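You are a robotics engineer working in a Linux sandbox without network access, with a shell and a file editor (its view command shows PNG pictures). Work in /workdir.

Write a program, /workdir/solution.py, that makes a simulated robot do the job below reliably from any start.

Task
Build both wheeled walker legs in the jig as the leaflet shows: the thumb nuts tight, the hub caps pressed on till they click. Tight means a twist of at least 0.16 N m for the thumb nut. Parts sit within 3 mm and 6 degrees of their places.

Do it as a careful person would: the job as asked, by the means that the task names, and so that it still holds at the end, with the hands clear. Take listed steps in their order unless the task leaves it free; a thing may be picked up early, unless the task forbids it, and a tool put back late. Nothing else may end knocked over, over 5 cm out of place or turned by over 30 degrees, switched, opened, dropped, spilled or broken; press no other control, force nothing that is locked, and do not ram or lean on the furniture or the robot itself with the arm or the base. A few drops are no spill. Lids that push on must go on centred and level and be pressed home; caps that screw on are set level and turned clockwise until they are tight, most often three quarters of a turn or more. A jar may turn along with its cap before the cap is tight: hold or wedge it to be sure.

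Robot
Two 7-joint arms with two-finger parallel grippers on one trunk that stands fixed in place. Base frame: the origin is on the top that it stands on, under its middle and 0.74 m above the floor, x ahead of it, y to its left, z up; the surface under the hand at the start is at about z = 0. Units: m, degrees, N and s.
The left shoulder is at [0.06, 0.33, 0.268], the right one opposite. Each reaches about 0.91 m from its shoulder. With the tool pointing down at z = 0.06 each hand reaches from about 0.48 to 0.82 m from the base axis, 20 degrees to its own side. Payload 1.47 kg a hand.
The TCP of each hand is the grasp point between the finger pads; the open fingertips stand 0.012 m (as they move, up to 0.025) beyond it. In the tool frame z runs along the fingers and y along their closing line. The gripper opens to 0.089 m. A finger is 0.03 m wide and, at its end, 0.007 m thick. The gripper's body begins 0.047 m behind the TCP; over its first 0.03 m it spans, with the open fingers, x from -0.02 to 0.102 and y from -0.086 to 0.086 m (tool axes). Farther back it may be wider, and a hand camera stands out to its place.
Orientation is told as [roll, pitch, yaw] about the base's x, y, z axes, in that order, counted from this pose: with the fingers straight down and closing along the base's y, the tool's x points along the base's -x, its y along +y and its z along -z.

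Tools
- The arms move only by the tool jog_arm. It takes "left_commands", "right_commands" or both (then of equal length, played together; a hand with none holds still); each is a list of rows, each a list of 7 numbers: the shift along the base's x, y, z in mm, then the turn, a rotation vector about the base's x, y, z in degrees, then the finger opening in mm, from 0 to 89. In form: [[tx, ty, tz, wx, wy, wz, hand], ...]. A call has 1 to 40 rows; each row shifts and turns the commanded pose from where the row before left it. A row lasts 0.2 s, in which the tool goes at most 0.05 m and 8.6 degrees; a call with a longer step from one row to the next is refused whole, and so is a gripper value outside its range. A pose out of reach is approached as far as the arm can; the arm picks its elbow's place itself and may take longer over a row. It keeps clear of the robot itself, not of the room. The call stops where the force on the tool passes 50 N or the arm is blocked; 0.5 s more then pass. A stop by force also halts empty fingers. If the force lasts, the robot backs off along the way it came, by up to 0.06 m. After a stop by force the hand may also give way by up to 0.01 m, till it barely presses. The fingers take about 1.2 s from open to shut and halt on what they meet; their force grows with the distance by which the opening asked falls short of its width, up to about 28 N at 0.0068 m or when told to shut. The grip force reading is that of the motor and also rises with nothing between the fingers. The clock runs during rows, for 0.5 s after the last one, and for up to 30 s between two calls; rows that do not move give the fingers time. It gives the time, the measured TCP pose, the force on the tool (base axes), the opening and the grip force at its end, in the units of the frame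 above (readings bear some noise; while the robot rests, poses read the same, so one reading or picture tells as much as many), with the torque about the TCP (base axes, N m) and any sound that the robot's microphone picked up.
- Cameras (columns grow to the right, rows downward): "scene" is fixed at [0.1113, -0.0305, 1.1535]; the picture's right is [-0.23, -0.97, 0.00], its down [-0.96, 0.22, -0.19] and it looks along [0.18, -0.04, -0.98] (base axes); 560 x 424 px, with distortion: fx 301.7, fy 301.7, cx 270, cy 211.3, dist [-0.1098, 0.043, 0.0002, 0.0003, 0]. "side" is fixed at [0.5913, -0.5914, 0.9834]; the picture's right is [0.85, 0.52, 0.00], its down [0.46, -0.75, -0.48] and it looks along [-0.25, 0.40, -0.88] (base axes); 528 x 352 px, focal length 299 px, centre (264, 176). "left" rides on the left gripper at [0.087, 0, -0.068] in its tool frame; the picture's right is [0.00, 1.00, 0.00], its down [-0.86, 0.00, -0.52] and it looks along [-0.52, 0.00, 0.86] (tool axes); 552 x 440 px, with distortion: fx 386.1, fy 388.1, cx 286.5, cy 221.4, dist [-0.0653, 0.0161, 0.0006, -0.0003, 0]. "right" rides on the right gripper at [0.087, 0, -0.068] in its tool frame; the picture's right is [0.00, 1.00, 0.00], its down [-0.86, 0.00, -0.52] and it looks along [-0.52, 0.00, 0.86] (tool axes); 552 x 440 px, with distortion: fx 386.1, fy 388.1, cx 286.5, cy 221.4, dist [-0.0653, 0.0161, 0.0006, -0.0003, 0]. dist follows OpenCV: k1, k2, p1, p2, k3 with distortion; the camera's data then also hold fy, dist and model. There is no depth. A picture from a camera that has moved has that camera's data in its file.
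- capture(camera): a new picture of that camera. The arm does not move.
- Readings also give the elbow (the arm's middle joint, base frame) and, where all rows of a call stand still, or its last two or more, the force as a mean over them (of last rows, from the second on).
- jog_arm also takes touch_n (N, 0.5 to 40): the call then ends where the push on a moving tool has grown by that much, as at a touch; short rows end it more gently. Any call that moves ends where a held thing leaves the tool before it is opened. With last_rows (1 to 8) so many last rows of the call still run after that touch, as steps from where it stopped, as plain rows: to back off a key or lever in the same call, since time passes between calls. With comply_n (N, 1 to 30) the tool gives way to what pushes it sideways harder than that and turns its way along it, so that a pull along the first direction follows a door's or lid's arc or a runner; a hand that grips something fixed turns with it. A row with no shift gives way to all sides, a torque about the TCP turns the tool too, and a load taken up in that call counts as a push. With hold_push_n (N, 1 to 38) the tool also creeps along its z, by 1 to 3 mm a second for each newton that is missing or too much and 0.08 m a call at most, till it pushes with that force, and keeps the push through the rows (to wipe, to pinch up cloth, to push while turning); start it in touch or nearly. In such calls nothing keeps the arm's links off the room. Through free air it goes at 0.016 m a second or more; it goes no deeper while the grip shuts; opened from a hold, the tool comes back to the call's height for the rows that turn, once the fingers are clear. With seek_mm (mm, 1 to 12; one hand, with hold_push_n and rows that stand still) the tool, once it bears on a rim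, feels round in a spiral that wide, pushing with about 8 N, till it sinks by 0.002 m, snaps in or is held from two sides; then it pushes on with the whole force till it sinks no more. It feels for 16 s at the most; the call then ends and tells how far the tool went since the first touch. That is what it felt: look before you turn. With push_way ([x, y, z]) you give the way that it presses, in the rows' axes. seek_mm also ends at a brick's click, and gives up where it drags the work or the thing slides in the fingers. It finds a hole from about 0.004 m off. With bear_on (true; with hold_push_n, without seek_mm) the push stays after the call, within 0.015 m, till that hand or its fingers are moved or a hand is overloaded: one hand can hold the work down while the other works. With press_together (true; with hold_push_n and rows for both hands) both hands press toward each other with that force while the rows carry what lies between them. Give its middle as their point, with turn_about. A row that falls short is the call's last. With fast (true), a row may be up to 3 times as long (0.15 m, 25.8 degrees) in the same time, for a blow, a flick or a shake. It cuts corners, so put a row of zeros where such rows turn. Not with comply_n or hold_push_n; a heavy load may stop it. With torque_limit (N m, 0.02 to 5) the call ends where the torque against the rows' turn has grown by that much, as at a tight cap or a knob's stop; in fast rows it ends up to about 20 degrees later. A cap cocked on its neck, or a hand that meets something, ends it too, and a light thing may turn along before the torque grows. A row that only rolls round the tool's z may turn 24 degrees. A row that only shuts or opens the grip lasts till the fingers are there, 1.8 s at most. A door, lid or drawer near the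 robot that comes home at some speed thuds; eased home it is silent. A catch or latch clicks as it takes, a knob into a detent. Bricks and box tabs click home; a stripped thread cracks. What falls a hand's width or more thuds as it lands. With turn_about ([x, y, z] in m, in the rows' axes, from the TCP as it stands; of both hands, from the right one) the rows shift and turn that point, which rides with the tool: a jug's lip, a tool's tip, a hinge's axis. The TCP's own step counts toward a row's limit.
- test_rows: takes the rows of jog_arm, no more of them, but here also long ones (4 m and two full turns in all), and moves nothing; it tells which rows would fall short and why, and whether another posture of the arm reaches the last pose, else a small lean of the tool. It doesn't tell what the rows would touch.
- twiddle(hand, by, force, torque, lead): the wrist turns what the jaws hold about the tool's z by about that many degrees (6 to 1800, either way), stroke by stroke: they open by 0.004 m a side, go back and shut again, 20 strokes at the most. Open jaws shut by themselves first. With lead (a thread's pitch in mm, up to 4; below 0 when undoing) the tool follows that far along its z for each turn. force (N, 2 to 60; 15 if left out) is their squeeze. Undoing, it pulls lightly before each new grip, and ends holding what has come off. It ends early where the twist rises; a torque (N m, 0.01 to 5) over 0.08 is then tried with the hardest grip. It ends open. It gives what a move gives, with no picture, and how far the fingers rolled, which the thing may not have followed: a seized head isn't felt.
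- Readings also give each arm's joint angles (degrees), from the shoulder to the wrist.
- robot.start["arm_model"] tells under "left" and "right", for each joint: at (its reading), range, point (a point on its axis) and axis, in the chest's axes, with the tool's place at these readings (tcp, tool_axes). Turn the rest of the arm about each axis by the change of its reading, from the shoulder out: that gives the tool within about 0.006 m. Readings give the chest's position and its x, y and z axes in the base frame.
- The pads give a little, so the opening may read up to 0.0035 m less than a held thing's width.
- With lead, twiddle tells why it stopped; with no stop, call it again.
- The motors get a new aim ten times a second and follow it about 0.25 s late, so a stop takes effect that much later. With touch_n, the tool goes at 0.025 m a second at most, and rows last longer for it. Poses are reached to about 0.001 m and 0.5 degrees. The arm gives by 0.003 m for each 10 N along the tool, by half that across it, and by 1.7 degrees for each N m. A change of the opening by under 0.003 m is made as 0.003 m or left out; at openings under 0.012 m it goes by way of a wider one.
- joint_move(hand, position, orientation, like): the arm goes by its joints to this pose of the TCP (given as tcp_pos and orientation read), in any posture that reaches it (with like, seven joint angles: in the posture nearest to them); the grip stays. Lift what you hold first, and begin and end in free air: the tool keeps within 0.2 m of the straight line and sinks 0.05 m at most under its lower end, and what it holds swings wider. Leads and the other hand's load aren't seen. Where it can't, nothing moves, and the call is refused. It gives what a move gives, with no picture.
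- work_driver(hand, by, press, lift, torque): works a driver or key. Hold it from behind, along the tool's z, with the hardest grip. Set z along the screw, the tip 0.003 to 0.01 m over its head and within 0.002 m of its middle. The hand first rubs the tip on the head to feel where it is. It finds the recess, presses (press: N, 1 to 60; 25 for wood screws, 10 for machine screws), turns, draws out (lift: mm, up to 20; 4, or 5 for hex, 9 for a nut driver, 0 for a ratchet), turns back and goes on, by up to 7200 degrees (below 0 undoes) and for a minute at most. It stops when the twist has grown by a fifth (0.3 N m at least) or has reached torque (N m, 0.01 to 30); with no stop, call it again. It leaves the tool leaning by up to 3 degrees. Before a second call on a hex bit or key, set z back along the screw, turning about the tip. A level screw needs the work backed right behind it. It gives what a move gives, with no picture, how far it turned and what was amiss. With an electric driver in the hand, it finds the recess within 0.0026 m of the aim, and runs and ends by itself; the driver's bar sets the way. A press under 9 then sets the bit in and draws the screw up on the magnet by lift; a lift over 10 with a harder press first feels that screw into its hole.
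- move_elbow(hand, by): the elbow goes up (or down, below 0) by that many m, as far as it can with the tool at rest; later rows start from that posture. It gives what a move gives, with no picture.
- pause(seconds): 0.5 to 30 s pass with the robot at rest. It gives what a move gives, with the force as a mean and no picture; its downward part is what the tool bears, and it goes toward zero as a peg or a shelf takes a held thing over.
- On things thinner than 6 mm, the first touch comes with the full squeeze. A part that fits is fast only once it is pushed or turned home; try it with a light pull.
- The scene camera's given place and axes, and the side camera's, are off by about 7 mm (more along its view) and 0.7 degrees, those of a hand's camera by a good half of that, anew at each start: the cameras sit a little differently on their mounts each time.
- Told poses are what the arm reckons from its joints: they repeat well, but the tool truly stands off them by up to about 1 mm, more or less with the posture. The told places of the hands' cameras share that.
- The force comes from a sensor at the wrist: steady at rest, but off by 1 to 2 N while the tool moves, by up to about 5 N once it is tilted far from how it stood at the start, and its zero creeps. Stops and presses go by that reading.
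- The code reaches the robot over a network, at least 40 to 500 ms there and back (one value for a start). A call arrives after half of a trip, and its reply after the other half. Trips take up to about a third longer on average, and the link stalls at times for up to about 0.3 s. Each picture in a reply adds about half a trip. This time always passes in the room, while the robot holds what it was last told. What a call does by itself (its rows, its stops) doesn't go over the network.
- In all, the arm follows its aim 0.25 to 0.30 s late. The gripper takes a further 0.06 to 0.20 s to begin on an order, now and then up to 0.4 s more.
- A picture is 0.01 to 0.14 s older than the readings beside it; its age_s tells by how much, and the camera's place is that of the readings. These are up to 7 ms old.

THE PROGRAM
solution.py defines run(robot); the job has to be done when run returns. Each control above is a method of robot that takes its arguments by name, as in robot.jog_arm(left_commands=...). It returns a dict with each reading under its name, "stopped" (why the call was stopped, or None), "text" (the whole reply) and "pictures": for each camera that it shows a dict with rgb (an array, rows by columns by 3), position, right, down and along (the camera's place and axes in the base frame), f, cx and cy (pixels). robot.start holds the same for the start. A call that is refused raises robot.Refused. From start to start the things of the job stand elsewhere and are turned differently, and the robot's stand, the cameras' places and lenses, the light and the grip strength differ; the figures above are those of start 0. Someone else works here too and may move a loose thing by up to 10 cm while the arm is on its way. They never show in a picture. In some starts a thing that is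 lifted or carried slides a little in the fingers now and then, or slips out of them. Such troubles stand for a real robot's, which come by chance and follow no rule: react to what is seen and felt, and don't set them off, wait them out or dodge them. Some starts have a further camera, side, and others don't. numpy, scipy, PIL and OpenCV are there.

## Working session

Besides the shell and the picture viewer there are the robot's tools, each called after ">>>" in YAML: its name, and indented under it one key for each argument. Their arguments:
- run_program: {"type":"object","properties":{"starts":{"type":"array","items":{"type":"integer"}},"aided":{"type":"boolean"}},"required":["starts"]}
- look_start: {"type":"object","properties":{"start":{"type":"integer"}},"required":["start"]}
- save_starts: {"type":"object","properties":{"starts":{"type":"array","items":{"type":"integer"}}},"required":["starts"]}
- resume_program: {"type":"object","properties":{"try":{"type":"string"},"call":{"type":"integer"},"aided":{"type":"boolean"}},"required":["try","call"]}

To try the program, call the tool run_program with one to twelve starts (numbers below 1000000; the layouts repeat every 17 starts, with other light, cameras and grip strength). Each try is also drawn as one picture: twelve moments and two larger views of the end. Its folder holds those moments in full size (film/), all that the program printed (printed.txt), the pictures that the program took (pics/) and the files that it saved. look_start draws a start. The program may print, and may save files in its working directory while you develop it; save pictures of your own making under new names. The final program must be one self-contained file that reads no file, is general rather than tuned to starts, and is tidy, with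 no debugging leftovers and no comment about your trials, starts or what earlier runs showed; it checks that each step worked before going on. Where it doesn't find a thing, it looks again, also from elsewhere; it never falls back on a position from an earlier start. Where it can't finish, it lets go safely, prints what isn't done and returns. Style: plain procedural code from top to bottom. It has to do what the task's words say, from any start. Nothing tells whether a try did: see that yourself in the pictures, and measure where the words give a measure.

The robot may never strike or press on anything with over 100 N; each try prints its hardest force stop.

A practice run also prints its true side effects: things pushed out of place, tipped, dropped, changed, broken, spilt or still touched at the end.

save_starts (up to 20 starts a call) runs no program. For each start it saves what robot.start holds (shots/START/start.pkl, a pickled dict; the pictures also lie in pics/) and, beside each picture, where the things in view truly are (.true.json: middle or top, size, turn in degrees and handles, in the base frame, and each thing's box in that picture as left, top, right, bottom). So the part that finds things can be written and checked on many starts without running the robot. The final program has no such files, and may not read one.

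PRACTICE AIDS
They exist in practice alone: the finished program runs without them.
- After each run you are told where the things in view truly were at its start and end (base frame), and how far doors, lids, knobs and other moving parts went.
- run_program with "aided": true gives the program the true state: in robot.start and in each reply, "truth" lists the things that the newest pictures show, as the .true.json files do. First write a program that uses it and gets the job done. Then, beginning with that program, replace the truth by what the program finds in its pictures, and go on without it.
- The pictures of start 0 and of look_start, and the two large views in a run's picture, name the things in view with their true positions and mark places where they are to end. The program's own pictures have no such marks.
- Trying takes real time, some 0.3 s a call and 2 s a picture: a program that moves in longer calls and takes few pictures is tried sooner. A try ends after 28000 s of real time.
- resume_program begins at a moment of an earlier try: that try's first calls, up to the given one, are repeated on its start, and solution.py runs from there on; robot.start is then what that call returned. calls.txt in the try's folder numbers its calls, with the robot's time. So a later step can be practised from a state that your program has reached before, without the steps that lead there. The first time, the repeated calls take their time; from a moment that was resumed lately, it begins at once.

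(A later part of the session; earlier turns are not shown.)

```bash
cd /workdir && cat src/c_vision.py src/d_find.py
```

```text
# ---------------------------------------------------------------- pictures

CAMERA_AT = np.array([0.0866, 0.0, -0.068])
CAMERA_AXES = np.array([[0, -0.8562, -0.5166], [1, 0, 0], [0, -0.5166, 0.8562]])
CAMERA_AXES /= np.linalg.norm(CAMERA_AXES, axis=0)

# Weights on the logarithms of red, green and blue.
RED, YELLOW, BLUE = np.array([1.0, -1, 0]), np.array([0.5, 0.5, -1]), np.array([-1.0, 0, 1])
PINK, BRIGHT, WHITE = np.array([0.5, -1, 0.5]), np.ones(3) / 3, np.array([0.0, 0, 1])


def circle(radius, z, count=40):
    a = np.arange(count) * 2 * np.pi / count
    return np.c_[radius * np.cos(a), radius * np.sin(a), np.full(count, z)]


def lathe(*rings):
    return np.vstack([circle(radius, z) for radius, z in rings])


def box(x0, x1, y0, y1, z0, z1):
    return np.array([[x, y, z] for x in (x0, x1) for y in (y0, y1) for z in (z0, z1)], float)


def jig_blocks():
    """The corners of the twelve red blocks, each with its lead-in towards the leg."""
    def block(inner, sign, a, b, order):
        profile = [(0, 0.012), (0.0108, 0.012), (0.0108, 0.0258), (0.0028, 0.0258), (0, 0.0219)]
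        return np.array([[inner + sign * u, w, z] for u, z in profile for w in (a, b)])[:, order]

    blocks = []
    for y in (-POCKET_Y, POCKET_Y):
        for s in (-1, 1):
            blocks.append(block(y + s * 0.0169, s, -0.1296, -0.0999, [1, 0, 2]))
            blocks.append(block(y + s * 0.0149, s, 0.1113, 0.1329, [1, 0, 2]))
        blocks.append(block(-0.1357, -1, y - 0.0119, y + 0.0119, [0, 1, 2]))
        blocks.append(block(0.1360, 1, y - 0.0098, y + 0.0098, [0, 1, 2]))
    return blocks


# Each look is a list of convex shapes, with the tint that is stronger inside than outside.
LOOKS = {
    "jig": [(box(-PLATE[0], PLATE[0], -PLATE[1], PLATE[1], 0, PLATE[2]), -BLUE)] + [(b, RED) for b in jig_blocks()],
    "leg": [(circle(0.0034, 0.0266, 16) + [x, 0, 0], -BRIGHT) for x in HOLES_X],
    "spacer": [(lathe((0.0079, 0), (0.0079, 0.012)), None), (circle(0.0079, 0.012), None),
               (circle(0.0045, 0.012), -BRIGHT)],
    "bearing": [(circle(0.0093, 0.007), RED), (circle(0.0064, 0.007), -RED)],
    "wheel": [(circle(0.0506, 0.0248, 80), -BRIGHT), (circle(0.005, 0.0305), -BRIGHT)],
    "nut": [(lathe((0.0128, 0.003), (0.0128, 0.0126)), YELLOW), (circle(0.0041, 0.0126), -BRIGHT)],
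    "cap": [(lathe((0.023, 0), (0.0229, 0.0224), (0.0219, 0.024)), BLUE)],
    "board": [(box(-0.085, 0.085, -0.0275, 0.0275, 0, 0.012), -BLUE)],
    "leaflet": [(np.array([[x, y, z] for x, z in ((0, 0.004), (0.150, 0.265)) for y in (-0.21, 0.21)]), BRIGHT)],
}


def project(view, points):
    """The pixels of points in the base frame."""
    local = (np.asarray(points) - view.p) @ view.R
    depth = np.maximum(local[..., 2], 1e-3)
    x, y, k = np.clip(local[..., 0] / depth, -3, 3), np.clip(local[..., 1] / depth, -3, 3), view.dist
    r2 = x * x + y * y
    gain = 1 + r2 * (k[0] + r2 * k[1])
    return view.centre + view.focal * np.stack([x * gain + 2 * k[2] * x * y + k[3] * (r2 + 2 * x * x),
                                                y * gain + k[2] * (r2 + 2 * y * y) + 2 * k[3] * x * y], -1)


def pixels(image, uv, outside=0.0):
    uv = np.asarray(uv, np.float32)
    grid = uv if uv.ndim == 3 else uv.reshape(1, -1, 2)
    values = cv2.remap(image, grid[..., 0], grid[..., 1], cv2.INTER_LINEAR, borderValue=(outside,) * 3)
    return values if uv.ndim == 3 else values[0]


def mounted(view, mount):
    """The view with its camera placed on the tool by the given correction."""
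    return SimpleNamespace(**{**vars(view), "p": view.tool_p + view.tool_R @ (CAMERA_AT + mount[:3]),
                              "R": view.tool_R @ CAMERA_AXES @ turn(mount[3:])})


def robot_mask(view, hand):
    """1 where the robot does not stand in the picture's way."""
    clear = np.ones(view.rgb.shape[:2], np.uint8)
    clear[:3], clear[-3:], clear[:, :3], clear[:, -3:] = 0, 0, 0, 0
    balls = [MAST_BALLS[(np.linalg.norm(MAST_BALLS[:, :3] - view.p, axis=1) > 0.2) | (hand in HANDS)]]
    for arm in HANDS:
        centres, radii, link = arm_balls(arm, joints_of(arm), with_load=False)
        balls.append(np.c_[centres[0], radii][(link < 5) | (arm != hand)])
    sphere = lathe((0.55, -0.9), (0.9, -0.55), (1.05, 0), (0.9, 0.55), (0.55, 0.9))[::3]
    shapes = [ball[:3] + sphere * ball[3] for ball in np.vstack(balls)]
    if hand in HANDS:
        half, tip = width_of(hand) / 2, tip_depth(width_of(hand))
        for s in (-1, 1):
            for reach, front, back in ((0.009, 0.002, -0.02), (0.015, -0.016, -0.045), (0.04, -0.034, -0.06)):
                finger = box(-0.0175, 0.0175, s * (half - 0.002), s * (half + reach), tip + back, tip + front)
                shapes.append(finger @ view.tool_R.T + view.tool_p)
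    for shape in shapes:
        shape = shape[(shape - view.p) @ view.R[:, 2] > 0.02]
        if len(shape) > 3:
            cv2.fillConvexPoly(clear, cv2.convexHull(project(view, shape).round().astype(np.int32)), 0)
    return clear.astype(np.float32)


def make_view(picture, camera):
    """A picture with its camera's place, taken at the present readings."""
    axes = Rotation.from_matrix(np.array([picture["right"], picture["down"], picture["along"]], float).T)
    view = SimpleNamespace(
        rgb=cv2.GaussianBlur(np.asarray(picture["rgb"], np.float32), (0, 0), 0.6), camera=camera,
        p=np.array(picture["position"], float), R=axes.as_matrix(),
        focal=np.array([picture["f"], picture.get("fy", picture["f"])]),
        centre=np.array([picture["cx"], picture["cy"]]), dist=np.array(picture.get("dist", np.zeros(5))))
    if camera in HANDS:
        view.tool_p, view.tool_R = tcp(camera), view.R @ CAMERA_AXES.T
        view = mounted(view, world.mount[camera])
    view.clear = robot_mask(view, camera)
    return view


def look(hand):
    call("pause", seconds=0.5)
    return make_view(world.robot.capture(camera=hand)["pictures"][hand], hand)


# ---------------------------------------------------------------- fitting outlines to edges

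def outline(view, corners):
    """Points along a convex shape's outline, as weights on its corners, and their outward normals."""
    uv = project(view, corners)
    first = cv2.convexHull(uv.astype(np.float32), returnPoints=False)[:, 0]
    second = np.roll(first, -1)
    sides = uv[second] - uv[first]
    lengths = np.linalg.norm(sides, axis=1) + 1e-9
    ends = np.cumsum(lengths)
    along = np.linspace(0, ends[-1], int(np.clip(ends[-1] / 2.5, 16, 120)), endpoint=False)
    side = np.minimum(np.searchsorted(ends, along, "right"), len(first) - 1)
    share = ((ends[side] - along) / lengths[side])[:, None]
    pick = np.eye(len(corners))
    weights = share * pick[first[side]] + (1 - share) * pick[second[side]]
    return weights, np.c_[sides[side, 1], -sides[side, 0]] / lengths[side, None]


def find_edges(view, uv, normals, tint, reach):
    """Where the tint falls off along each normal, in pixels; by how much; and whether that is in view."""
    steps = np.arange(-reach - 2, reach + 2.01, 0.5)
    line = uv[:, None] + steps[:, None] * normals[:, None]
    rgb = pixels(view.rgb, line)
    log = np.log(rgb + 4)
    fall = log[:, 2:-6] - log[:, 6:-2]
    fall = np.linalg.norm(fall, axis=2) if tint is None else fall @ tint
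    best = np.argmax(fall * (1 - 0.4 * (steps[4:-4] / reach) ** 2), 1)
    rows = np.arange(len(uv))
    across = rgb[rows[:, None], best[:, None] + np.arange(9)]
    jump = across[:, 0] - across[:, -1]
    inside = np.einsum("nkc,nc->nk", across - across[:, -1:], jump) / (np.sum(jump * jump, 1)[:, None] + 1e-6)
    offsets = steps[best] + 0.5 * (np.clip(inside, 0, 1).sum(1) - 0.5)
    return offsets, fall[rows, best], pixels(view.clear, line).min(1) > 0.99


def fit(scene, start, spread, reaches):
    """Fits numbers so that the shapes which scene(numbers) lists as (view, corners, tint) lie on their edges.

    Gives the numbers, and for each shape the share of its outline that is in view and the share found there.
    """
    start, spread = np.array(start, float), np.array(spread, float)
    x = start.copy()
    for reach in reaches:
        marks, in_view = [], []
        for view, corners, tint in scene(x):
            weights, normals = outline(view, corners)
            uv = project(view, weights @ corners)
            offsets, strength, seen = find_edges(view, uv, normals, tint, reach)
            keep = seen & (strength > 0.07)
            marks.append((weights[keep], normals[keep], (uv + offsets[:, None] * normals)[keep]))
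            in_view.append((seen.mean(), max(seen.sum(), 1)))

        def misses(numbers):
            return [np.sum((project(view, weights @ corners) - edges) * normals, 1) if len(edges) else np.zeros(0)
                    for (view, corners, _), (weights, normals, edges) in zip(scene(numbers), marks)]

        miss = np.concatenate(misses(x))
        slopes = np.array([np.concatenate(misses(x + 1e-3 * nudge)) - miss for nudge in np.diag(spread)]).T * 1e3
        step = np.zeros(len(x))
        for _ in range(6):
            trust = 4 / (1 + ((miss + slopes @ step) / (0.22 * reach)) ** 2)
            step = -np.linalg.solve(slopes.T @ (slopes * trust[:, None]) + np.eye(len(x)),
                                    slopes.T @ (trust * miss) + (x - start) / spread)
        x = x + spread * step
    found = [np.sum(np.abs(miss) < 0.9) / count for miss, (_, count) in zip(misses(x), in_view)]
    return x, np.array([share for share, _ in in_view]), np.array(found)


def refine(views, thing, shapes=None, reaches=(8, 4, 2.5, 2), rise_spread=1e-6):
    """The thing fitted to the views, with the share of its outline that was found as its match."""
    shapes = LOOKS[thing.kind] if shapes is None else shapes

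    def scene(x):
        placed = [(corners @ spin(x[3]).T + x[:3], tint) for corners, tint in shapes]
        return [(view, corners, tint) for view in views for corners, tint in placed]

    turned = thing.kind in ("jig", "leg", "board", "leaflet")
    x, seen, found = fit(scene, [*thing.p, thing.yaw], [0.005, 0.005, rise_spread, 3 if turned else 1e-6], reaches)
    fitted = new_thing(thing.kind, x[:3], x[3])
    fitted.seen, fitted.match = seen.mean(), float(seen @ found / max(seen.sum(), 1e-6))
    return fitted


# ---------------------------------------------------------------- spotting things in a picture

CELL = 0.0015


def ring_probes(inner, outer, tint, scale, count=12):
    return [(a[:2], b[:2], tint / scale) for a, b in zip(circle(inner, 0, count), circle(outer, 0, count))]


def border_probes(half_x, half_y, margin, tint, scale):
    probes = []
    for s in (-1, 1):
        probes += [((x, s * (half_y - margin)), (x, s * (half_y + margin)), tint / scale)
                   for x in np.linspace(margin - half_x, half_x - margin, 6)]
        probes += [((s * (half_x - margin), y), (s * (half_x + margin), y), tint / scale)
                   for y in np.linspace(margin - half_y, half_y - margin, 4)]
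    return probes


def leg_probes():
    holes = [((x, 0), (x + s * 0.009, 0), -BRIGHT / 0.5) for x in HOLES_X for s in (-1, 1)]
    return holes + [((x, s * 0.007), (x, s * 0.034), -BRIGHT / 0.3) for x in (-0.128, -0.102, 0.122) for s in (-1, 1)]


def jig_probes():
    middles = [block.mean(0)[:2] for block in jig_blocks()]
    blocks = [(m, (np.sign(m[0]) * 0.085, m[1]), RED / 0.35) for m in middles]
    return border_probes(*PLATE[:2], 0.014, -BLUE, 0.35) + 2 * blocks


# The height at which a thing is sought, its possible yaws, and pairs of points of which the first has more of a tint.
PROBES = {
    "jig": (0.020, np.arange(-16, 17, 2), jig_probes()),
    "board": (0.012, np.arange(0, 180, 5), border_probes(0.085, 0.0275, 0.009, -BLUE, 0.5)),
    "leg": (0.0266, np.arange(0, 360, 3), leg_probes()),
    "wheel": (0.025, [0], ring_probes(0.042, 0.056, -BRIGHT, 0.5, 24)),
    "cap": (0.022, [0], ring_probes(0.015, 0.040, BLUE, 0.5)),
    "nut": (0.011, [0], ring_probes(0.009, 0.022, YELLOW, 0.5) + ring_probes(0, 0.009, -BRIGHT, 0.4, 4)),
    "bearing": (0.007, [0], ring_probes(0.0078, 0.0145, PINK, 0.15) + ring_probes(0.0078, 0.002, PINK, 0.15, 8)),
    "spacer": (0.012, [0], ring_probes(0.006, 0.014, WHITE, 0.2) + ring_probes(0.006, 0, WHITE, 0.4, 6)),
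}


def in_plain_view(view, points):
    """Whether points are in the picture, near enough, not seen at a flat angle and not behind the robot."""
    rays = points - view.p
    distance = np.linalg.norm(rays, axis=-1)
    steep = (-rays[..., 2] > 0.55 * distance) & (rays @ view.R[:, 2] > 0.6 * distance)
    return steep & (pixels(view.clear, project(view, points)) > 0.99)


def spot(view, kind, foot=0.0, least=0.6, area=None):
    """Places in a picture that look like a kind of thing standing at a height, best first.

    area is the (lowest, highest) x and y of the thing's middle; else all that the camera sees is searched.
    """
    height, yaws, probes = PROBES[kind]
    margin = int(max(np.linalg.norm(point) for probe in probes for point in probe[:2]) / CELL) + 2
    if area is None:
        coarse = np.dstack([*np.mgrid[-0.3:1.0:0.02, -1.0:1.0:0.02], np.full((65, 100), foot + height)])
        seen = coarse[in_plain_view(view, coarse)][:, :2]
        if not len(seen):
            return []
        area = seen.min(0) - 0.02, seen.max(0) + 0.02
    xs, ys = (low + CELL * np.arange(-margin, margin + (high - low) / CELL) for low, high in zip(*area))
    points = np.dstack([*np.meshgrid(xs, ys, indexing="ij"), np.full((len(xs), len(ys)), foot + height)])
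    log = np.log(pixels(view.rgb, project(view, points)) + 4)
    plain = in_plain_view(view, points)
    tints = {tuple(tint): np.where(plain, log @ tint, np.nan).astype(np.float32) for _, _, tint in probes}

    def shifted(tint, point, yaw):
        i, j = margin + np.round(spin(yaw)[:2, :2] @ point / CELL).astype(int)
        return tints[tuple(tint)][i:i + len(xs) - 2 * margin, j:j + len(ys) - 2 * margin]

    best = np.zeros((len(xs) - 2 * margin, len(ys) - 2 * margin), np.float32)
    best_yaw = best.copy()
    for yaw in yaws:
        total, count = np.zeros_like(best), np.zeros_like(best)
        for inside, outside, tint in probes:
            contrast = np.clip(shifted(tint, inside, yaw) - shifted(tint, outside, yaw), -1, 1)
            known = contrast == contrast
            np.add(total, contrast, out=total, where=known)
            count += known
        score = cv2.GaussianBlur(total / np.maximum(count, (0.4 if kind == "jig" else 0.9) * len(probes)), (0, 0), 0.7)
        best_yaw[score > best], best = yaw, np.maximum(best, score)
    things = []
    while best.max() > least and len(things) < 6:
        i, j = np.unravel_index(np.argmax(best), best.shape)
        things.append(new_thing(kind, (xs[i + margin], ys[j + margin], foot), best_yaw[i, j]))
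        things[-1].score = float(best[i, j])
        cv2.circle(best, (int(j), int(i)), int(0.6 * margin), 0, -1)
    return things


def find_jig(views):
    """The jig, from the picture that shows it best."""
    area = [0.1, -0.4], [0.7, 0.4]
    seen = [(jig.score + 0.1 * (view.camera in HANDS), k, jig)
            for k, view in enumerate(views) for jig in spot(view, "jig", least=0.8, area=area)[:1]]
    if not seen:
        return None
    _, k, jig = max(seen)
    if views[k].camera in HANDS:
        jig = refine(views[k:k + 1], jig, reaches=(12, 8, 4, 2.5), rise_spread=0.006)
    return new_thing("jig", at_height(jig.p, 0), jig.yaw)


# ---------------------------------------------------------------- knowing where things lie

def loose(kind):
    return [thing for thing in world.things if thing.kind == kind and not thing.built]


def missing(kind):
    return PARTS[kind].count - sum(thing.kind == kind for thing in world.things)


def over_jig(points, margin=0.0):
    return (np.abs(seen_from(world.jig, points)[..., :2]) < PLATE[:2] + margin).all(-1)


def on_table(points, margin=0.0):
    """Whether points lie over the table, and not over the leaflet or the robot's feet."""
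    x, y, _ = np.moveaxis(points - world.jig.p, -1, 0)
    inside = (x > TABLE_NEAR + margin) & (x < TABLE_FAR - margin) & (np.abs(y) < TABLE_SIDE - margin)
    u, v, _ = np.moveaxis(seen_from(world.leaflet, points), -1, 0)
    inside &= (u < -margin) | (np.abs(v) > 0.21 + margin)
    for foot, radius in ((SHOULDER["left"], 0.06), (SHOULDER["right"], 0.06), (np.zeros(3), 0.04)):
        inside &= np.linalg.norm((points - foot)[..., :2], axis=-1) > radius + margin
    return inside


def behind_leaflet(view, points):
    """Whether the leaflet stands between the camera and points."""
    way = view.p + np.linspace(0.3, 1, 15).reshape(-1, *[1] * np.ndim(points)) * (points - view.p)
    x, y, z = np.moveaxis(seen_from(world.leaflet, way), -1, 0)
    return ((np.abs(y) < 0.215) & (z < 0.27) & (0.5 * z < 0.866 * x + 0.005)).any(0)


def rim_of(thing, margin=0.0):
    """Points round a thing, at its top."""
    part, half = PARTS[thing.kind], {"leg": 0.12, "board": 0.06}.get(thing.kind, 0)
    ring = circle(part.radius + margin, part.height, 12)
    return on_thing(thing, ring + np.sign(ring) * [half, 0, 0])


def shows(view, thing):
    rim = rim_of(thing, 0.006)
    return in_plain_view(view, rim).all() and not behind_leaflet(view, rim).any()


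def leg_agrees(view, leg, stations_needed):
    """Whether a leg's tube is plain next to the axle and has its holes beyond, which only holds one way round."""
    stations = [[(x + along, 0, 0.0266) for along in (-0.007, 0, 0.007)] for x in (-0.065, -0.040, *HOLES_X)]
    points = on_thing(leg, stations)
    before, at, after = np.log(pixels(view.rgb, project(view, points)) + 4).mean(2).T
    seen, dark = in_plain_view(view, points).all(1), np.minimum(before, after) - at
    rough = np.sum((np.abs(before - after) + np.maximum(dark, 0))[:2][seen[:2]])
    return seen[:stations_needed].all() and rough < 0.4 and (dark[2:][seen[2:]] > 0.3).all()


def still_there(view, fitted):
    return fitted.match > 0.45 and (fitted.kind != "leg" or leg_agrees(view, fitted, 0))


def sightings(view, kind, foot, area=None):
    """The things of a kind that a hand's picture shows beyond doubt."""
    things = []
    for guess in spot(view, kind, foot, 0.6 if kind == "leg" else 0.72, area):
        if not on_table(guess.p) or behind_leaflet(view, guess.p):
            continue
        if kind == "leg":
            turned = new_thing(kind, on_thing(guess, (2 * HOLES_X[2], 0, 0)), guess.yaw + 180)
            fits = [refine([view], way) for way in (guess, turned)]
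            fits = [leg for leg in fits if leg.match > 0.8 and leg_agrees(view, leg, 5)]
        else:
            fits = [refine([view], guess)]
        things += [thing for thing in fits if thing.match > (0.7 if kind == "spacer" else 0.6) and thing.seen > 0.55
                   and all(apart(thing.p, other.p) > 0.01 for other in things)][:1]
    return things


def support(p):
    """The height of the table, or of the jig or a board, at a place."""
    on_board = any((np.abs(seen_from(board, p)[:2]) < (0.085, 0.0275)).all() for board in loose("board"))
    return PLATE[2] if on_board or over_jig(p) else 0.0


def strays(view, kind):
    """Small things of a kind that lie anywhere and are not known yet."""
    known = [thing.p + UP * PARTS[thing.kind].height / 2 for thing in world.things
             if thing.kind not in ("board", "leg") and (thing.built or thing.kind != "wheel")]
    found = []
    for foot in (PLATE[2], 0.0):
        for thing in sightings(view, kind, foot):
            middle = thing.p + UP * PARTS[kind].height / 2
            ray = (middle - view.p) / np.linalg.norm(middle - view.p)
            if support(thing.p) == foot and all(np.linalg.norm(np.cross(p - middle, ray)) > 0.012 for p in known):
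                known.append(middle)
                found.append(thing)
    return sorted(found, key=lambda thing: -thing.match)


def forget(thing):
    world.things.remove(thing)
    world.lost_at[thing.kind] = thing.p


def notice(view, but=None):
    """Brings the list of things up to date with a hand's picture, but for the kind that the hand holds."""
    for kind in ("board", "leg", "wheel", "cap", "nut", "bearing", "spacer"):
        if kind == but or (not loose(kind) and missing(kind) == 0):
            continue
        if kind in ("bearing", "spacer"):
            pegs = [on_thing(board, (k * PEG_PITCH, 0, PEG_SEAT)) for board in loose("board") for k in (-1, 0, 1)]
            fresh = [thing for peg in pegs
                     for thing in sightings(view, kind, PEG_SEAT, (peg[:2] - 0.008, peg[:2] + 0.008))[:1]]
        else:
            fresh = [thing for thing in sightings(view, kind, 0.0) if not over_jig(thing.p)]
        alike = loose("bearing") if kind == "spacer" else []
        fresh, unseen = [thing for thing in fresh if all(apart(thing.p, other.p) > 0.01 for other in alike)], []
        for thing in loose(kind):
            world.things.remove(thing)
            if any(apart(thing.p, other.p) < 1.8 * PARTS[kind].radius for other in fresh + alike):
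                continue
            if not shows(view, thing):
                unseen.append(thing)
            elif still_there(view, again := refine([view], thing)):
                fresh.append(again)
            else:
                world.lost_at[kind] = thing.p
        unseen.sort(key=lambda thing: -min((apart(thing.p, other.p) for other in fresh), default=0))
        world.things += (sorted(fresh, key=lambda thing: -thing.match) + unseen)[:missing(kind)]
        if kind in world.lost_at and kind not in ("board", "leg", "wheel") and missing(kind) > 0:
            world.things += strays(view, kind)[:missing(kind)]


# ---------------------------------------------------------------- looking round

def best_plan(hands, poses, **options):
    plans = [choose_posture(hand, poses, **options) for hand in hands]
    return min((plan for plan in plans if plan), key=lambda plan: plan.cost, default=None)


def tour(hand):
    """Views of the jig from all round: high ones from well to the side of it, and low ones."""
    views = []
    set_fingers(hand, 0.089)
    for z, yaw, aside in ((HOVER, 0, 0.11), (HOVER, 90, -0.11), (HOVER, 180, 0.11), (HOVER, 270, -0.11),
                          (0.09, 300, 0), (0.09, 180, 0), (0.09, 60, 0)):
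        poses = [(on_thing(world.jig, (x, y, z)) + tool_axes(yaw + more)[:, 1] * aside * share, tool_axes(yaw + more),
                  20 * abs(x + 0.04) + abs(more) / 15 + 6 * (1 - share))
                 for x in (-0.04, -0.01, 0.02) for y in (-0.02, 0.02) for more in range(-30, 31, 15)
                 for share in (1, 0.6)]
        plan = choose_posture(hand, poses, top=HOVER)
        if plan and travel(plan) and not glide(hand, plan.p, plan.R, step=0.012):
            views.append(look(hand))
    rise(hand)
    if len(views) < 3:
        raise Stuck(f"the {hand} hand cannot look at the jig")
    return views


def calibrate(views):
    """Finds how each camera sits on its hand and where the jig stands, which each arm reckons a little differently."""
    def scene(x):
        own, shapes = dict(zip(HANDS, x[:16].reshape(2, 8))), []
        for view in views:
            moved, place = mounted(view, own[view.camera][:6]), at_height(own[view.camera][6:], 0)
            shapes += [(moved, corners @ spin(x[16]).T + place, tint) for corners, tint in LOOKS["jig"]]
        return shapes

    start = 2 * [*np.zeros(6), *world.jig.p[:2]] + [world.jig.yaw]
    x, seen, found = fit(scene, start, 2 * ([0.006] * 3 + [0.012] * 3 + [0.006] * 2) + [1.0], (20, 14, 9, 5, 3, 2, 2))
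    log("calibrated", mm(x[6:8]), mm(x[14:16]), round(x[16], 2), round(seen @ found / seen.sum(), 2), len(views))
    if seen @ found < 0.6 * seen.sum():
        raise Stuck("the cameras' views do not fit the jig")
    world.mount = {"left": x[:6], "right": x[8:14]}
    world.jig = new_thing("jig", at_height((x[6:8] + x[14:16]) / 2, 0), x[16])


def find_leaflet():
    """Looks at the leaflet behind the jig, which until then counts as wide enough to cover any place of it."""
    middle = on_thing(world.leaflet, (0.1, 0, 0.13))
    for _ in range(3):
        poses = []
        for p in on_thing(world.jig, world.rng.uniform([-0.15, -0.15, 0.26], [0.0, 0.15, 0.42], (60, 3))):
            x, y, z = middle - p
            R = tool_axes(np.degrees(np.arctan2(y, x)), 24 - np.degrees(np.arctan2(np.hypot(x, y), -z)))
            poses.append((p, R, 10 * abs(y) + 30 * max(0.4 - np.hypot(x, z), 0)))
        plan = best_plan(HANDS, poses)
        if plan and travel(plan):
            view = look(plan.hand)
            guesses = [new_thing("leaflet", on_thing(world.jig, (x, y, 0)))
                       for x in (0.175, 0.195) for y in np.arange(-0.1, 0.11, 0.02)]
            leaflet = max((refine([view], guess, reaches=(14, 8, 4, 2.5)) for guess in guesses),
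                          key=lambda fitted: fitted.match * fitted.seen)
            log("leaflet", mm(leaflet.p), round(leaflet.yaw, 1), round(leaflet.match, 2), round(leaflet.seen, 2))
            if leaflet.match * leaflet.seen > 0.66:
                world.leaflet, leaflet.half_width = leaflet, 0.222
                return


def survey(kinds, views, near=None, rounds=18):
    """Looks at the parts of the table that the views show least, until no thing of these kinds is missing."""
    grid = np.dstack([*np.mgrid[-0.42:0.4:0.03, -0.6:0.61:0.03], np.zeros((28, 41))]).reshape(-1, 3) + world.jig.p
    grid = grid[on_table(grid, 0.01)]
    if near is None:
        x, y, _ = (grid - world.jig.p).T
        likely = np.exp(-(x / 0.3) ** 4 - (y / 0.55) ** 4) * ~over_jig(grid) + 0.01
    else:
        likely = np.exp(-np.sum((grid - near)[:, :2] ** 2, 1) / 0.15 ** 2) + 0.02
    stands = [(at_height(p, z), tool_axes(yaw)) for p in grid[::7] for z in (0.22, 0.29) for yaw in range(0, 360, 30)]
    aims = np.array([p - R[:, 0] * 0.3 * (p[2] - 0.15) for p, R in stands])
    covers = np.exp(-(np.sum((aims[:, None] - grid)[..., :2] ** 2, 2) / 0.15 ** 2) ** 2)
    for _ in range(rounds):
        sought = [kind for kind in kinds if missing(kind) > 0]
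        if not sought:
            return
        ring = circle(0.09 if {"leg", "board", "wheel"} & set(sought) else 0.03, 0.02, 8) + grid[:, None]
        times = sum((in_plain_view(view, ring) & ~behind_leaflet(view, ring)).all(1) for view in views)
        gain = covers @ (likely * 0.1 ** times)
        gain /= gain.max()
        plan = None
        for least in (0.75, 0.45, 0.2):
            good = np.flatnonzero(gain > least)
            plan = plan or best_plan(HANDS, [(*stands[k], 8 * (1 - gain[k])) for k in good])
        if plan is None:
            return
        likely = likely * (1 - 0.5 * np.exp(-np.sum((grid - plan.p)[:, :2] ** 2, 1) / 0.12 ** 2))
        set_fingers(plan.hand, 0.089)
        if travel(plan):
            views.append(look(plan.hand))
            notice(views[-1])
```

```bash
cd /workdir && cat src/z_dev.py src/x_test.py src/x_exp.py dev/ed.py dev/offline.py dev/show.py; ls runs runs/015_start129 | head -50
```

```text
# ================================================================ development hooks
import pickle, time, os
np.set_printoptions(precision=4, suppress=True, linewidth=200)
NAME = {'walker leg': 'leg', 'spacer': 'spacer', 'ball bearing': 'bearing', 'walker wheel': 'wheel', 'thumb nut': 'nut',
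        'hub cap': 'cap', 'left parts board': 'board', 'right parts board': 'board'}
DEV = SimpleNamespace(n=0, calls=0, truth=[], t0=time.time())


def log(*a, when=True):
    if not when:
        return
    with open('log.txt', 'a') as f:
        print(f"[{DEV.calls} t{world.now.get('clock', 0):.0f} r{time.time() - DEV.t0:.0f}]", *a, file=f)


def mm(v):
    return np.round(np.asarray(v, float) * 1000, 2).tolist()


_call = call
def call(name, **arguments):
    DEV.calls += 1
    try:
        return _call(name, **arguments)
    finally:
        r = world.now
        extra = {k: v for k, v in r.items() if not k.startswith(('left_', 'right_', 'chest', 'head', 'stop')) and 'joints allow' not in k and k not in ('text', 'clock', 'pictures', 'truth')}
        if any(word in r['text'].lower() for word in ('click', 'crack', 'thud', 'sound', 'heard')):
            log('    SOUND', [line for line in r['text'].splitlines() if any(word in line.lower() for word in ('click', 'crack', 'thud', 'sound', 'heard'))])
        if (r['stopped'] and 'changed by as much' not in r['stopped']) or extra:
            log('   ', name, 'stopped:', (r['stopped'] or '')[:90], extra)


def look(hand):
    call("pause", seconds=0.5)
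    DEV.calls += 1
    r = world.robot.capture(camera=hand)
    DEV.truth = r.get('truth', [])
    v = make_view(r["pictures"][hand], hand)
    v.n = DEV.calls
    d = dict(vars(v)); d['rgb'] = r["pictures"][hand]['rgb']; d['clear'] = np.packbits(v.clear > 0); d['truth'] = DEV.truth
    d['now'] = {k: x for k, x in world.now.items() if k not in ('pictures', 'arm_model')}
    if SAVE_VIEWS:
        pickle.dump(d, open(f'view_{DEV.calls:04d}.pkl', 'wb'))
    return v


def true_of(thing):
    c = [t for t in DEV.truth if NAME.get(t['name']) == thing.kind]
    if not c:
        return None
    t = min(c, key=lambda t: apart(t['centre'], thing.p) + 0.2 * abs(t['foot_top_z'][0] - thing.p[2]))
    return f"true {t['centre'][:2]} z{t['foot_top_z']} tilt {t['tilt']} yaw {t['yaw']}"


def plain(x):
    if isinstance(x, SimpleNamespace):
        return ('ns', type(x).__name__, {k: plain(v) for k, v in vars(x).items()})
    if isinstance(x, list):
        return [plain(v) for v in x]
    if isinstance(x, dict):
        return {k: plain(v) for k, v in x.items()}
    return x


def unplain(x):
    if isinstance(x, tuple) and x and isinstance(x[0], str) and x[0] == 'ns':
        return (Thing if x[1] == 'Thing' else SimpleNamespace)(**{k: unplain(v) for k, v in x[2].items()})
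    if isinstance(x, list):
        return [unplain(v) for v in x]
    if isinstance(x, dict):
        return {k: unplain(v) for k, v in x.items()}
    return x


def checkpoint(tag):
    log('CHECKPOINT', tag)
    state = {k: plain(v) for k, v in vars(world).items() if k not in ('robot', 'now', 'heard', 'grip')}
    pickle.dump((DEV.calls, state), open(f'state_{tag}.pkl', 'wb'))


def restore(robot, path):
    DEV.calls, state = pickle.load(open(path, 'rb'))
    vars(world).update({k: unplain(v) for k, v in state.items()})
    world.robot, world.now, world.heard, world.grip = robot, robot.start, '', None
    world.lost_at = getattr(world, 'lost_at', {})
    world.barred = {h: [] for h in HANDS}
    for pocket, stack in world.stacks.items():
        stack[:] = [min((t for t in world.things if t.kind == s.kind and t.built), key=lambda t: np.linalg.norm(t.p - s.p)) for s in stack]


SAVE_VIEWS = True
RESUME, FIRST, LAST = None, 0, 14

def run(robot):
    import traceback
    print('wall start', time.strftime('%H:%M:%S'))
    try:
        if RESUME:
            restore(robot, RESUME)
        else:
            get_ready(robot)
            log('mounts', {h: (mm(m[:3]), np.degrees(m[3:])) for h, m in world.mount.items()}, 'jig', mm(world.jig.p), world.jig.yaw, 'leaflet', vars(world.leaflet), {k: missing(k) for k in PARTS})
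            checkpoint('0')
        todo = [(kind, seat, pocket) for kind, seat in STEPS for pocket in (POCKET_Y, -POCKET_Y)]
        for k in range(FIRST, LAST):
            log('=====', k, todo[k])
            build_step(*todo[k])
            checkpoint(str(k + 1))
        log('ALL DONE')
    except Stuck as why:
        log('STUCK', why)
    except Exception:
        log('CRASH', traceback.format_exc())
    print('wall end', time.strftime('%H:%M:%S'), 'cpu', time.process_time())
def run(robot):
    world.robot, world.now, world.grip, world.heard = robot, robot.start, None, ""
    hand = "right"
    print("now", joints_of(hand), tcp(hand), world.now[hand + "_orientation"])
    def attempt(q, like=True):
        origins, axes = link_frames(hand, np.array(q, float))
        angles = Rotation.from_matrix(axes[0, 7] @ DOWN).as_euler("xyz", degrees=True)
        kw = dict(like=[float(v) for v in q]) if like else {}
        try:
            world.now = robot.joint_move(hand=hand, position=origins[0, 7].tolist(), orientation=angles.tolist(), **kw)
            print("ok", q, like, "->", joints_of(hand), tcp(hand), world.now[hand + "_orientation"], np.round(angles), world.now["clock"])
            return True
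        except robot.Refused as e:
            print("refused", q, like, str(e)[:400])
            return False
    here = joints_of(hand)
    goal = np.array([22, -43, -5, 156, 55, 16, 19.])
    attempt(goal.tolist())
    for t in np.linspace(0.2, 1, 5):
        attempt(np.round(here + t * (goal - here), 1).tolist())
    for q in ([43, -24, -15, 138, 52, 15, 19], [43, -24, -15, 138, 30, 30, 19], [43, -24, -15, 120, 10, 60, 19]):
        attempt(q)
def sub(f,a,b,n=1):
    f='/workdir/src/'+f; s=open(f).read(); assert s.count(a)==n,(f,a,s.count(a)); open(f,'w').write(s.replace(a,b))
def cut(f,a,b,new):
    """replace from start of a up to (not including) b"""
    f='/workdir/src/'+f; s=open(f).read(); i=s.index(a); j=s.index(b,i+1) if b else len(s); open(f,'w').write(s[:i]+new+s[j:])
import pickle, sys, json, time, numpy as np, cv2
np.set_printoptions(precision=3,suppress=True,linewidth=200)
def load(*extra):
    g={'log':lambda *a,**k:None,'mm':lambda v:np.round(np.asarray(v,float)*1000,2).tolist(),'true_of':lambda t:None}
    src=''.join(open('/workdir/src/'+f).read() for f in ('a_head.py','b_arm.py','c_vision.py')+extra)
    exec(compile(src,'sol','exec'),g); return g
def start(s): return pickle.load(open(f'/workdir/shots/{s}/start.pkl','rb'))
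def truth(s): return json.load(open(f'/workdir/shots/{s}/pics/000_scene.true.json'))['things']
def init(g,now,jig=(0.39,-0.06)):
    w=g['world']; w.now=now; w.rng=np.random.default_rng(0); w.heard=''
    w.opening={h:0.089 for h in g['HANDS']}; w.grip=None; w.lost_at={}; w.barred={'left':[],'right':[]}; w.stacks={0.072:[],-0.072:[]}; w.mount={h:np.zeros(6) for h in g['HANDS']}
    w.jig=g['new_thing']('jig',[*jig,0]); w.leaflet=g['new_thing']('leaflet',[jig[0]+0.17,jig[1],0]); w.leaflet.half_width=0.30; w.things=[]
    return w

JIGS={0:(.389,-.16),1:(.389,-.06),2:(.389,-.11),3:(.339,-.01),4:(.339,-.11),5:(.339,-.01),6:(.339,-.11),7:(.389,-.06),8:(.389,-.06),9:(.339,-.01),10:(.239,.09),11:(.339,-.01),12:(.389,-.16),13:(.339,-.06),14:(.389,-.06),15:(.389,-.16),16:(.389,-.06)}
NAME={'walker leg':'leg','spacer':'spacer','ball bearing':'bearing','walker wheel':'wheel','thumb nut':'nut','hub cap':'cap','left parts board':'board','right parts board':'board'}
def alltruth(s):
    import glob
    T={}
    for f in glob.glob(f'/workdir/shots/{s}/pics/*.true.json'):
        for t in json.load(open(f))['things']: T[(t['name'],tuple(t['centre']))]=t
    return list(T.values())
def setup(g,s):
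    w=init(g,start(s),JIGS[s%17]); T=alltruth(s)
    L=[t for t in T if 'leaflet' in t['name']][0]
    w.leaflet=g['new_thing']('leaflet',[L['centre'][0]-0.0965,L['centre'][1],0],L['yaw']+90); w.leaflet.half_width=0.22
    w.things=[g['new_thing'](NAME[t['name']],[*t['centre'][:2],t['foot_top_z'][0]],t['yaw']+(90 if 'leg' in t['name'] else 0)) for t in T if t['name'] in NAME]
    if s%17==0 and sum(t.kind=='bearing' for t in w.things)<4:
        b=[t for t in w.things if t.kind=='board' and t.p[1]>0][0]; w.things.append(g['new_thing']('bearing',max((g['on_thing'](b,(k*0.058,0,0.02)) for k in (-1,1)),key=lambda p:p[1])))
    if sum(t.kind=='board' for t in w.things)<2:
        b=[t for t in w.things if t.kind=='board'][0]; P=[t.p for t in w.things if t.kind in('bearing','spacer') and g['apart'](t.p,b.p)>0.1]
        d=P[0]-P[1]; w.things.append(g['new_thing']('board',np.mean(P,0)*[1,1,0],np.degrees(np.arctan2(d[1],d[0]))))
    return w

def getview(g,path,mount=None):
    from types import SimpleNamespace
    d=pickle.load(open(path,'rb')); d['raw']=d['rgb']
    d['rgb']=cv2.GaussianBlur(np.asarray(d['rgb'],np.float32),(0,0),0.6)
    d['clear']=np.unpackbits(d['clear'])[:d['rgb'].shape[0]*d['rgb'].shape[1]].reshape(d['rgb'].shape[:2]).astype(np.float32)
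    v=SimpleNamespace(**d)
    return g['mounted'](v,mount[v.camera]) if mount else v
def getstate(g,path):
    from types import SimpleNamespace
    def un(x):
        if isinstance(x,tuple) and x and isinstance(x[0],str) and x[0]=='ns': return (g['Thing'] if x[1]=='Thing' else SimpleNamespace)(**{k:un(v) for k,v in x[2].items()})
        if isinstance(x,list): return [un(v) for v in x]
        if isinstance(x,dict): return {k:un(v) for k,v in x.items()}
        return x
    n,st=pickle.load(open(path,'rb')); vars(g['world']).update({k:un(v) for k,v in st.items()}); return g['world']
def draw(g,v,shapes,scale=1,crop=None,gamma=0.8,mask=True,dots=True):
    im=np.ascontiguousarray(v.raw[:,:,::-1]).copy(); im=(255*(im/255.)**gamma).astype(np.uint8)
    if mask: im[v.clear<0.5,0]=np.minimum(im[v.clear<0.5,0].astype(int)+60,255)
    x0,y0=0,0
    if crop is not None:
        c,r=crop; x0,y0=int(c[0]-r),int(c[1]-r); im=cv2.copyMakeBorder(im,300,300,300,300,0)[y0+300:y0+300+2*r,x0+300:x0+300+2*r]
    im=cv2.resize(im,None,fx=scale,fy=scale,interpolation=cv2.INTER_CUBIC)
    for corners in shapes:
        wts,_=g['outline'](v,corners); uv=(g['project'](v,wts@corners)-[x0,y0]+0.5)*scale-0.5
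        for p in uv:
            if np.abs(p).max()<5000: cv2.circle(im,(int(round(p[0]*8)),int(round(p[1]*8))),8,(0,255,0),-1,cv2.LINE_AA,3)
    cv2.putText(im,str(v.n),(3,14),0,0.5,(0,255,255),1)
    return im
def sheet(ims,cols,out='/workdir/pics/m0.png'):
    H=max(i.shape[0] for i in ims);W=max(i.shape[1] for i in ims)
    ims=[cv2.copyMakeBorder(i,0,H-i.shape[0],0,W-i.shape[1],0) for i in ims]
    while len(ims)%cols: ims.append(ims[0]*0)
    cv2.imwrite(out,np.vstack([np.hstack(ims[k:k+cols]) for k in range(0,len(ims),cols)]))
from offline import *
# usage: show.py run cols scale crop(cx,cy,r or -) numbers...
g=load('d_find.py','e_job.py')
import glob
run=glob.glob(f'/workdir/runs/{sys.argv[1]}*')[0]; cols=int(sys.argv[2]); sc=float(sys.argv[3])
crop=None if sys.argv[4]=='-' else list(map(int,sys.argv[4].split(',')))
ims=[]
for n in sys.argv[5:]:
    v=getview(g,f'{run}/view_{int(n):04d}.pkl')
    ims.append(draw(g,v,[],sc,None if crop is None else (crop[:2],crop[2]),mask=False))
sheet(ims,cols)
runs:
002_start0
003_start0
004_start2
005_start1
006_start1
007_start1
008_start1
009_start1
010_start1
011_start1
012_start0
012_start10
012_start13
012_start5
013_start102
013_start103
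013_start104
013_start105
013_start107
013_start108
013_start109
013_start111
013_start112
013_start113
013_start115
013_start116
014_start108
015_start119
015_start121
015_start123
015_start124
015_start125
015_start127
015_start129
015_start130
015_start131
015_start132
015_start134
015_start135

runs/015_start129:
calls.txt
film
film.png
log.txt
pics
printed.txt
solution.py
state_0.pkl
```

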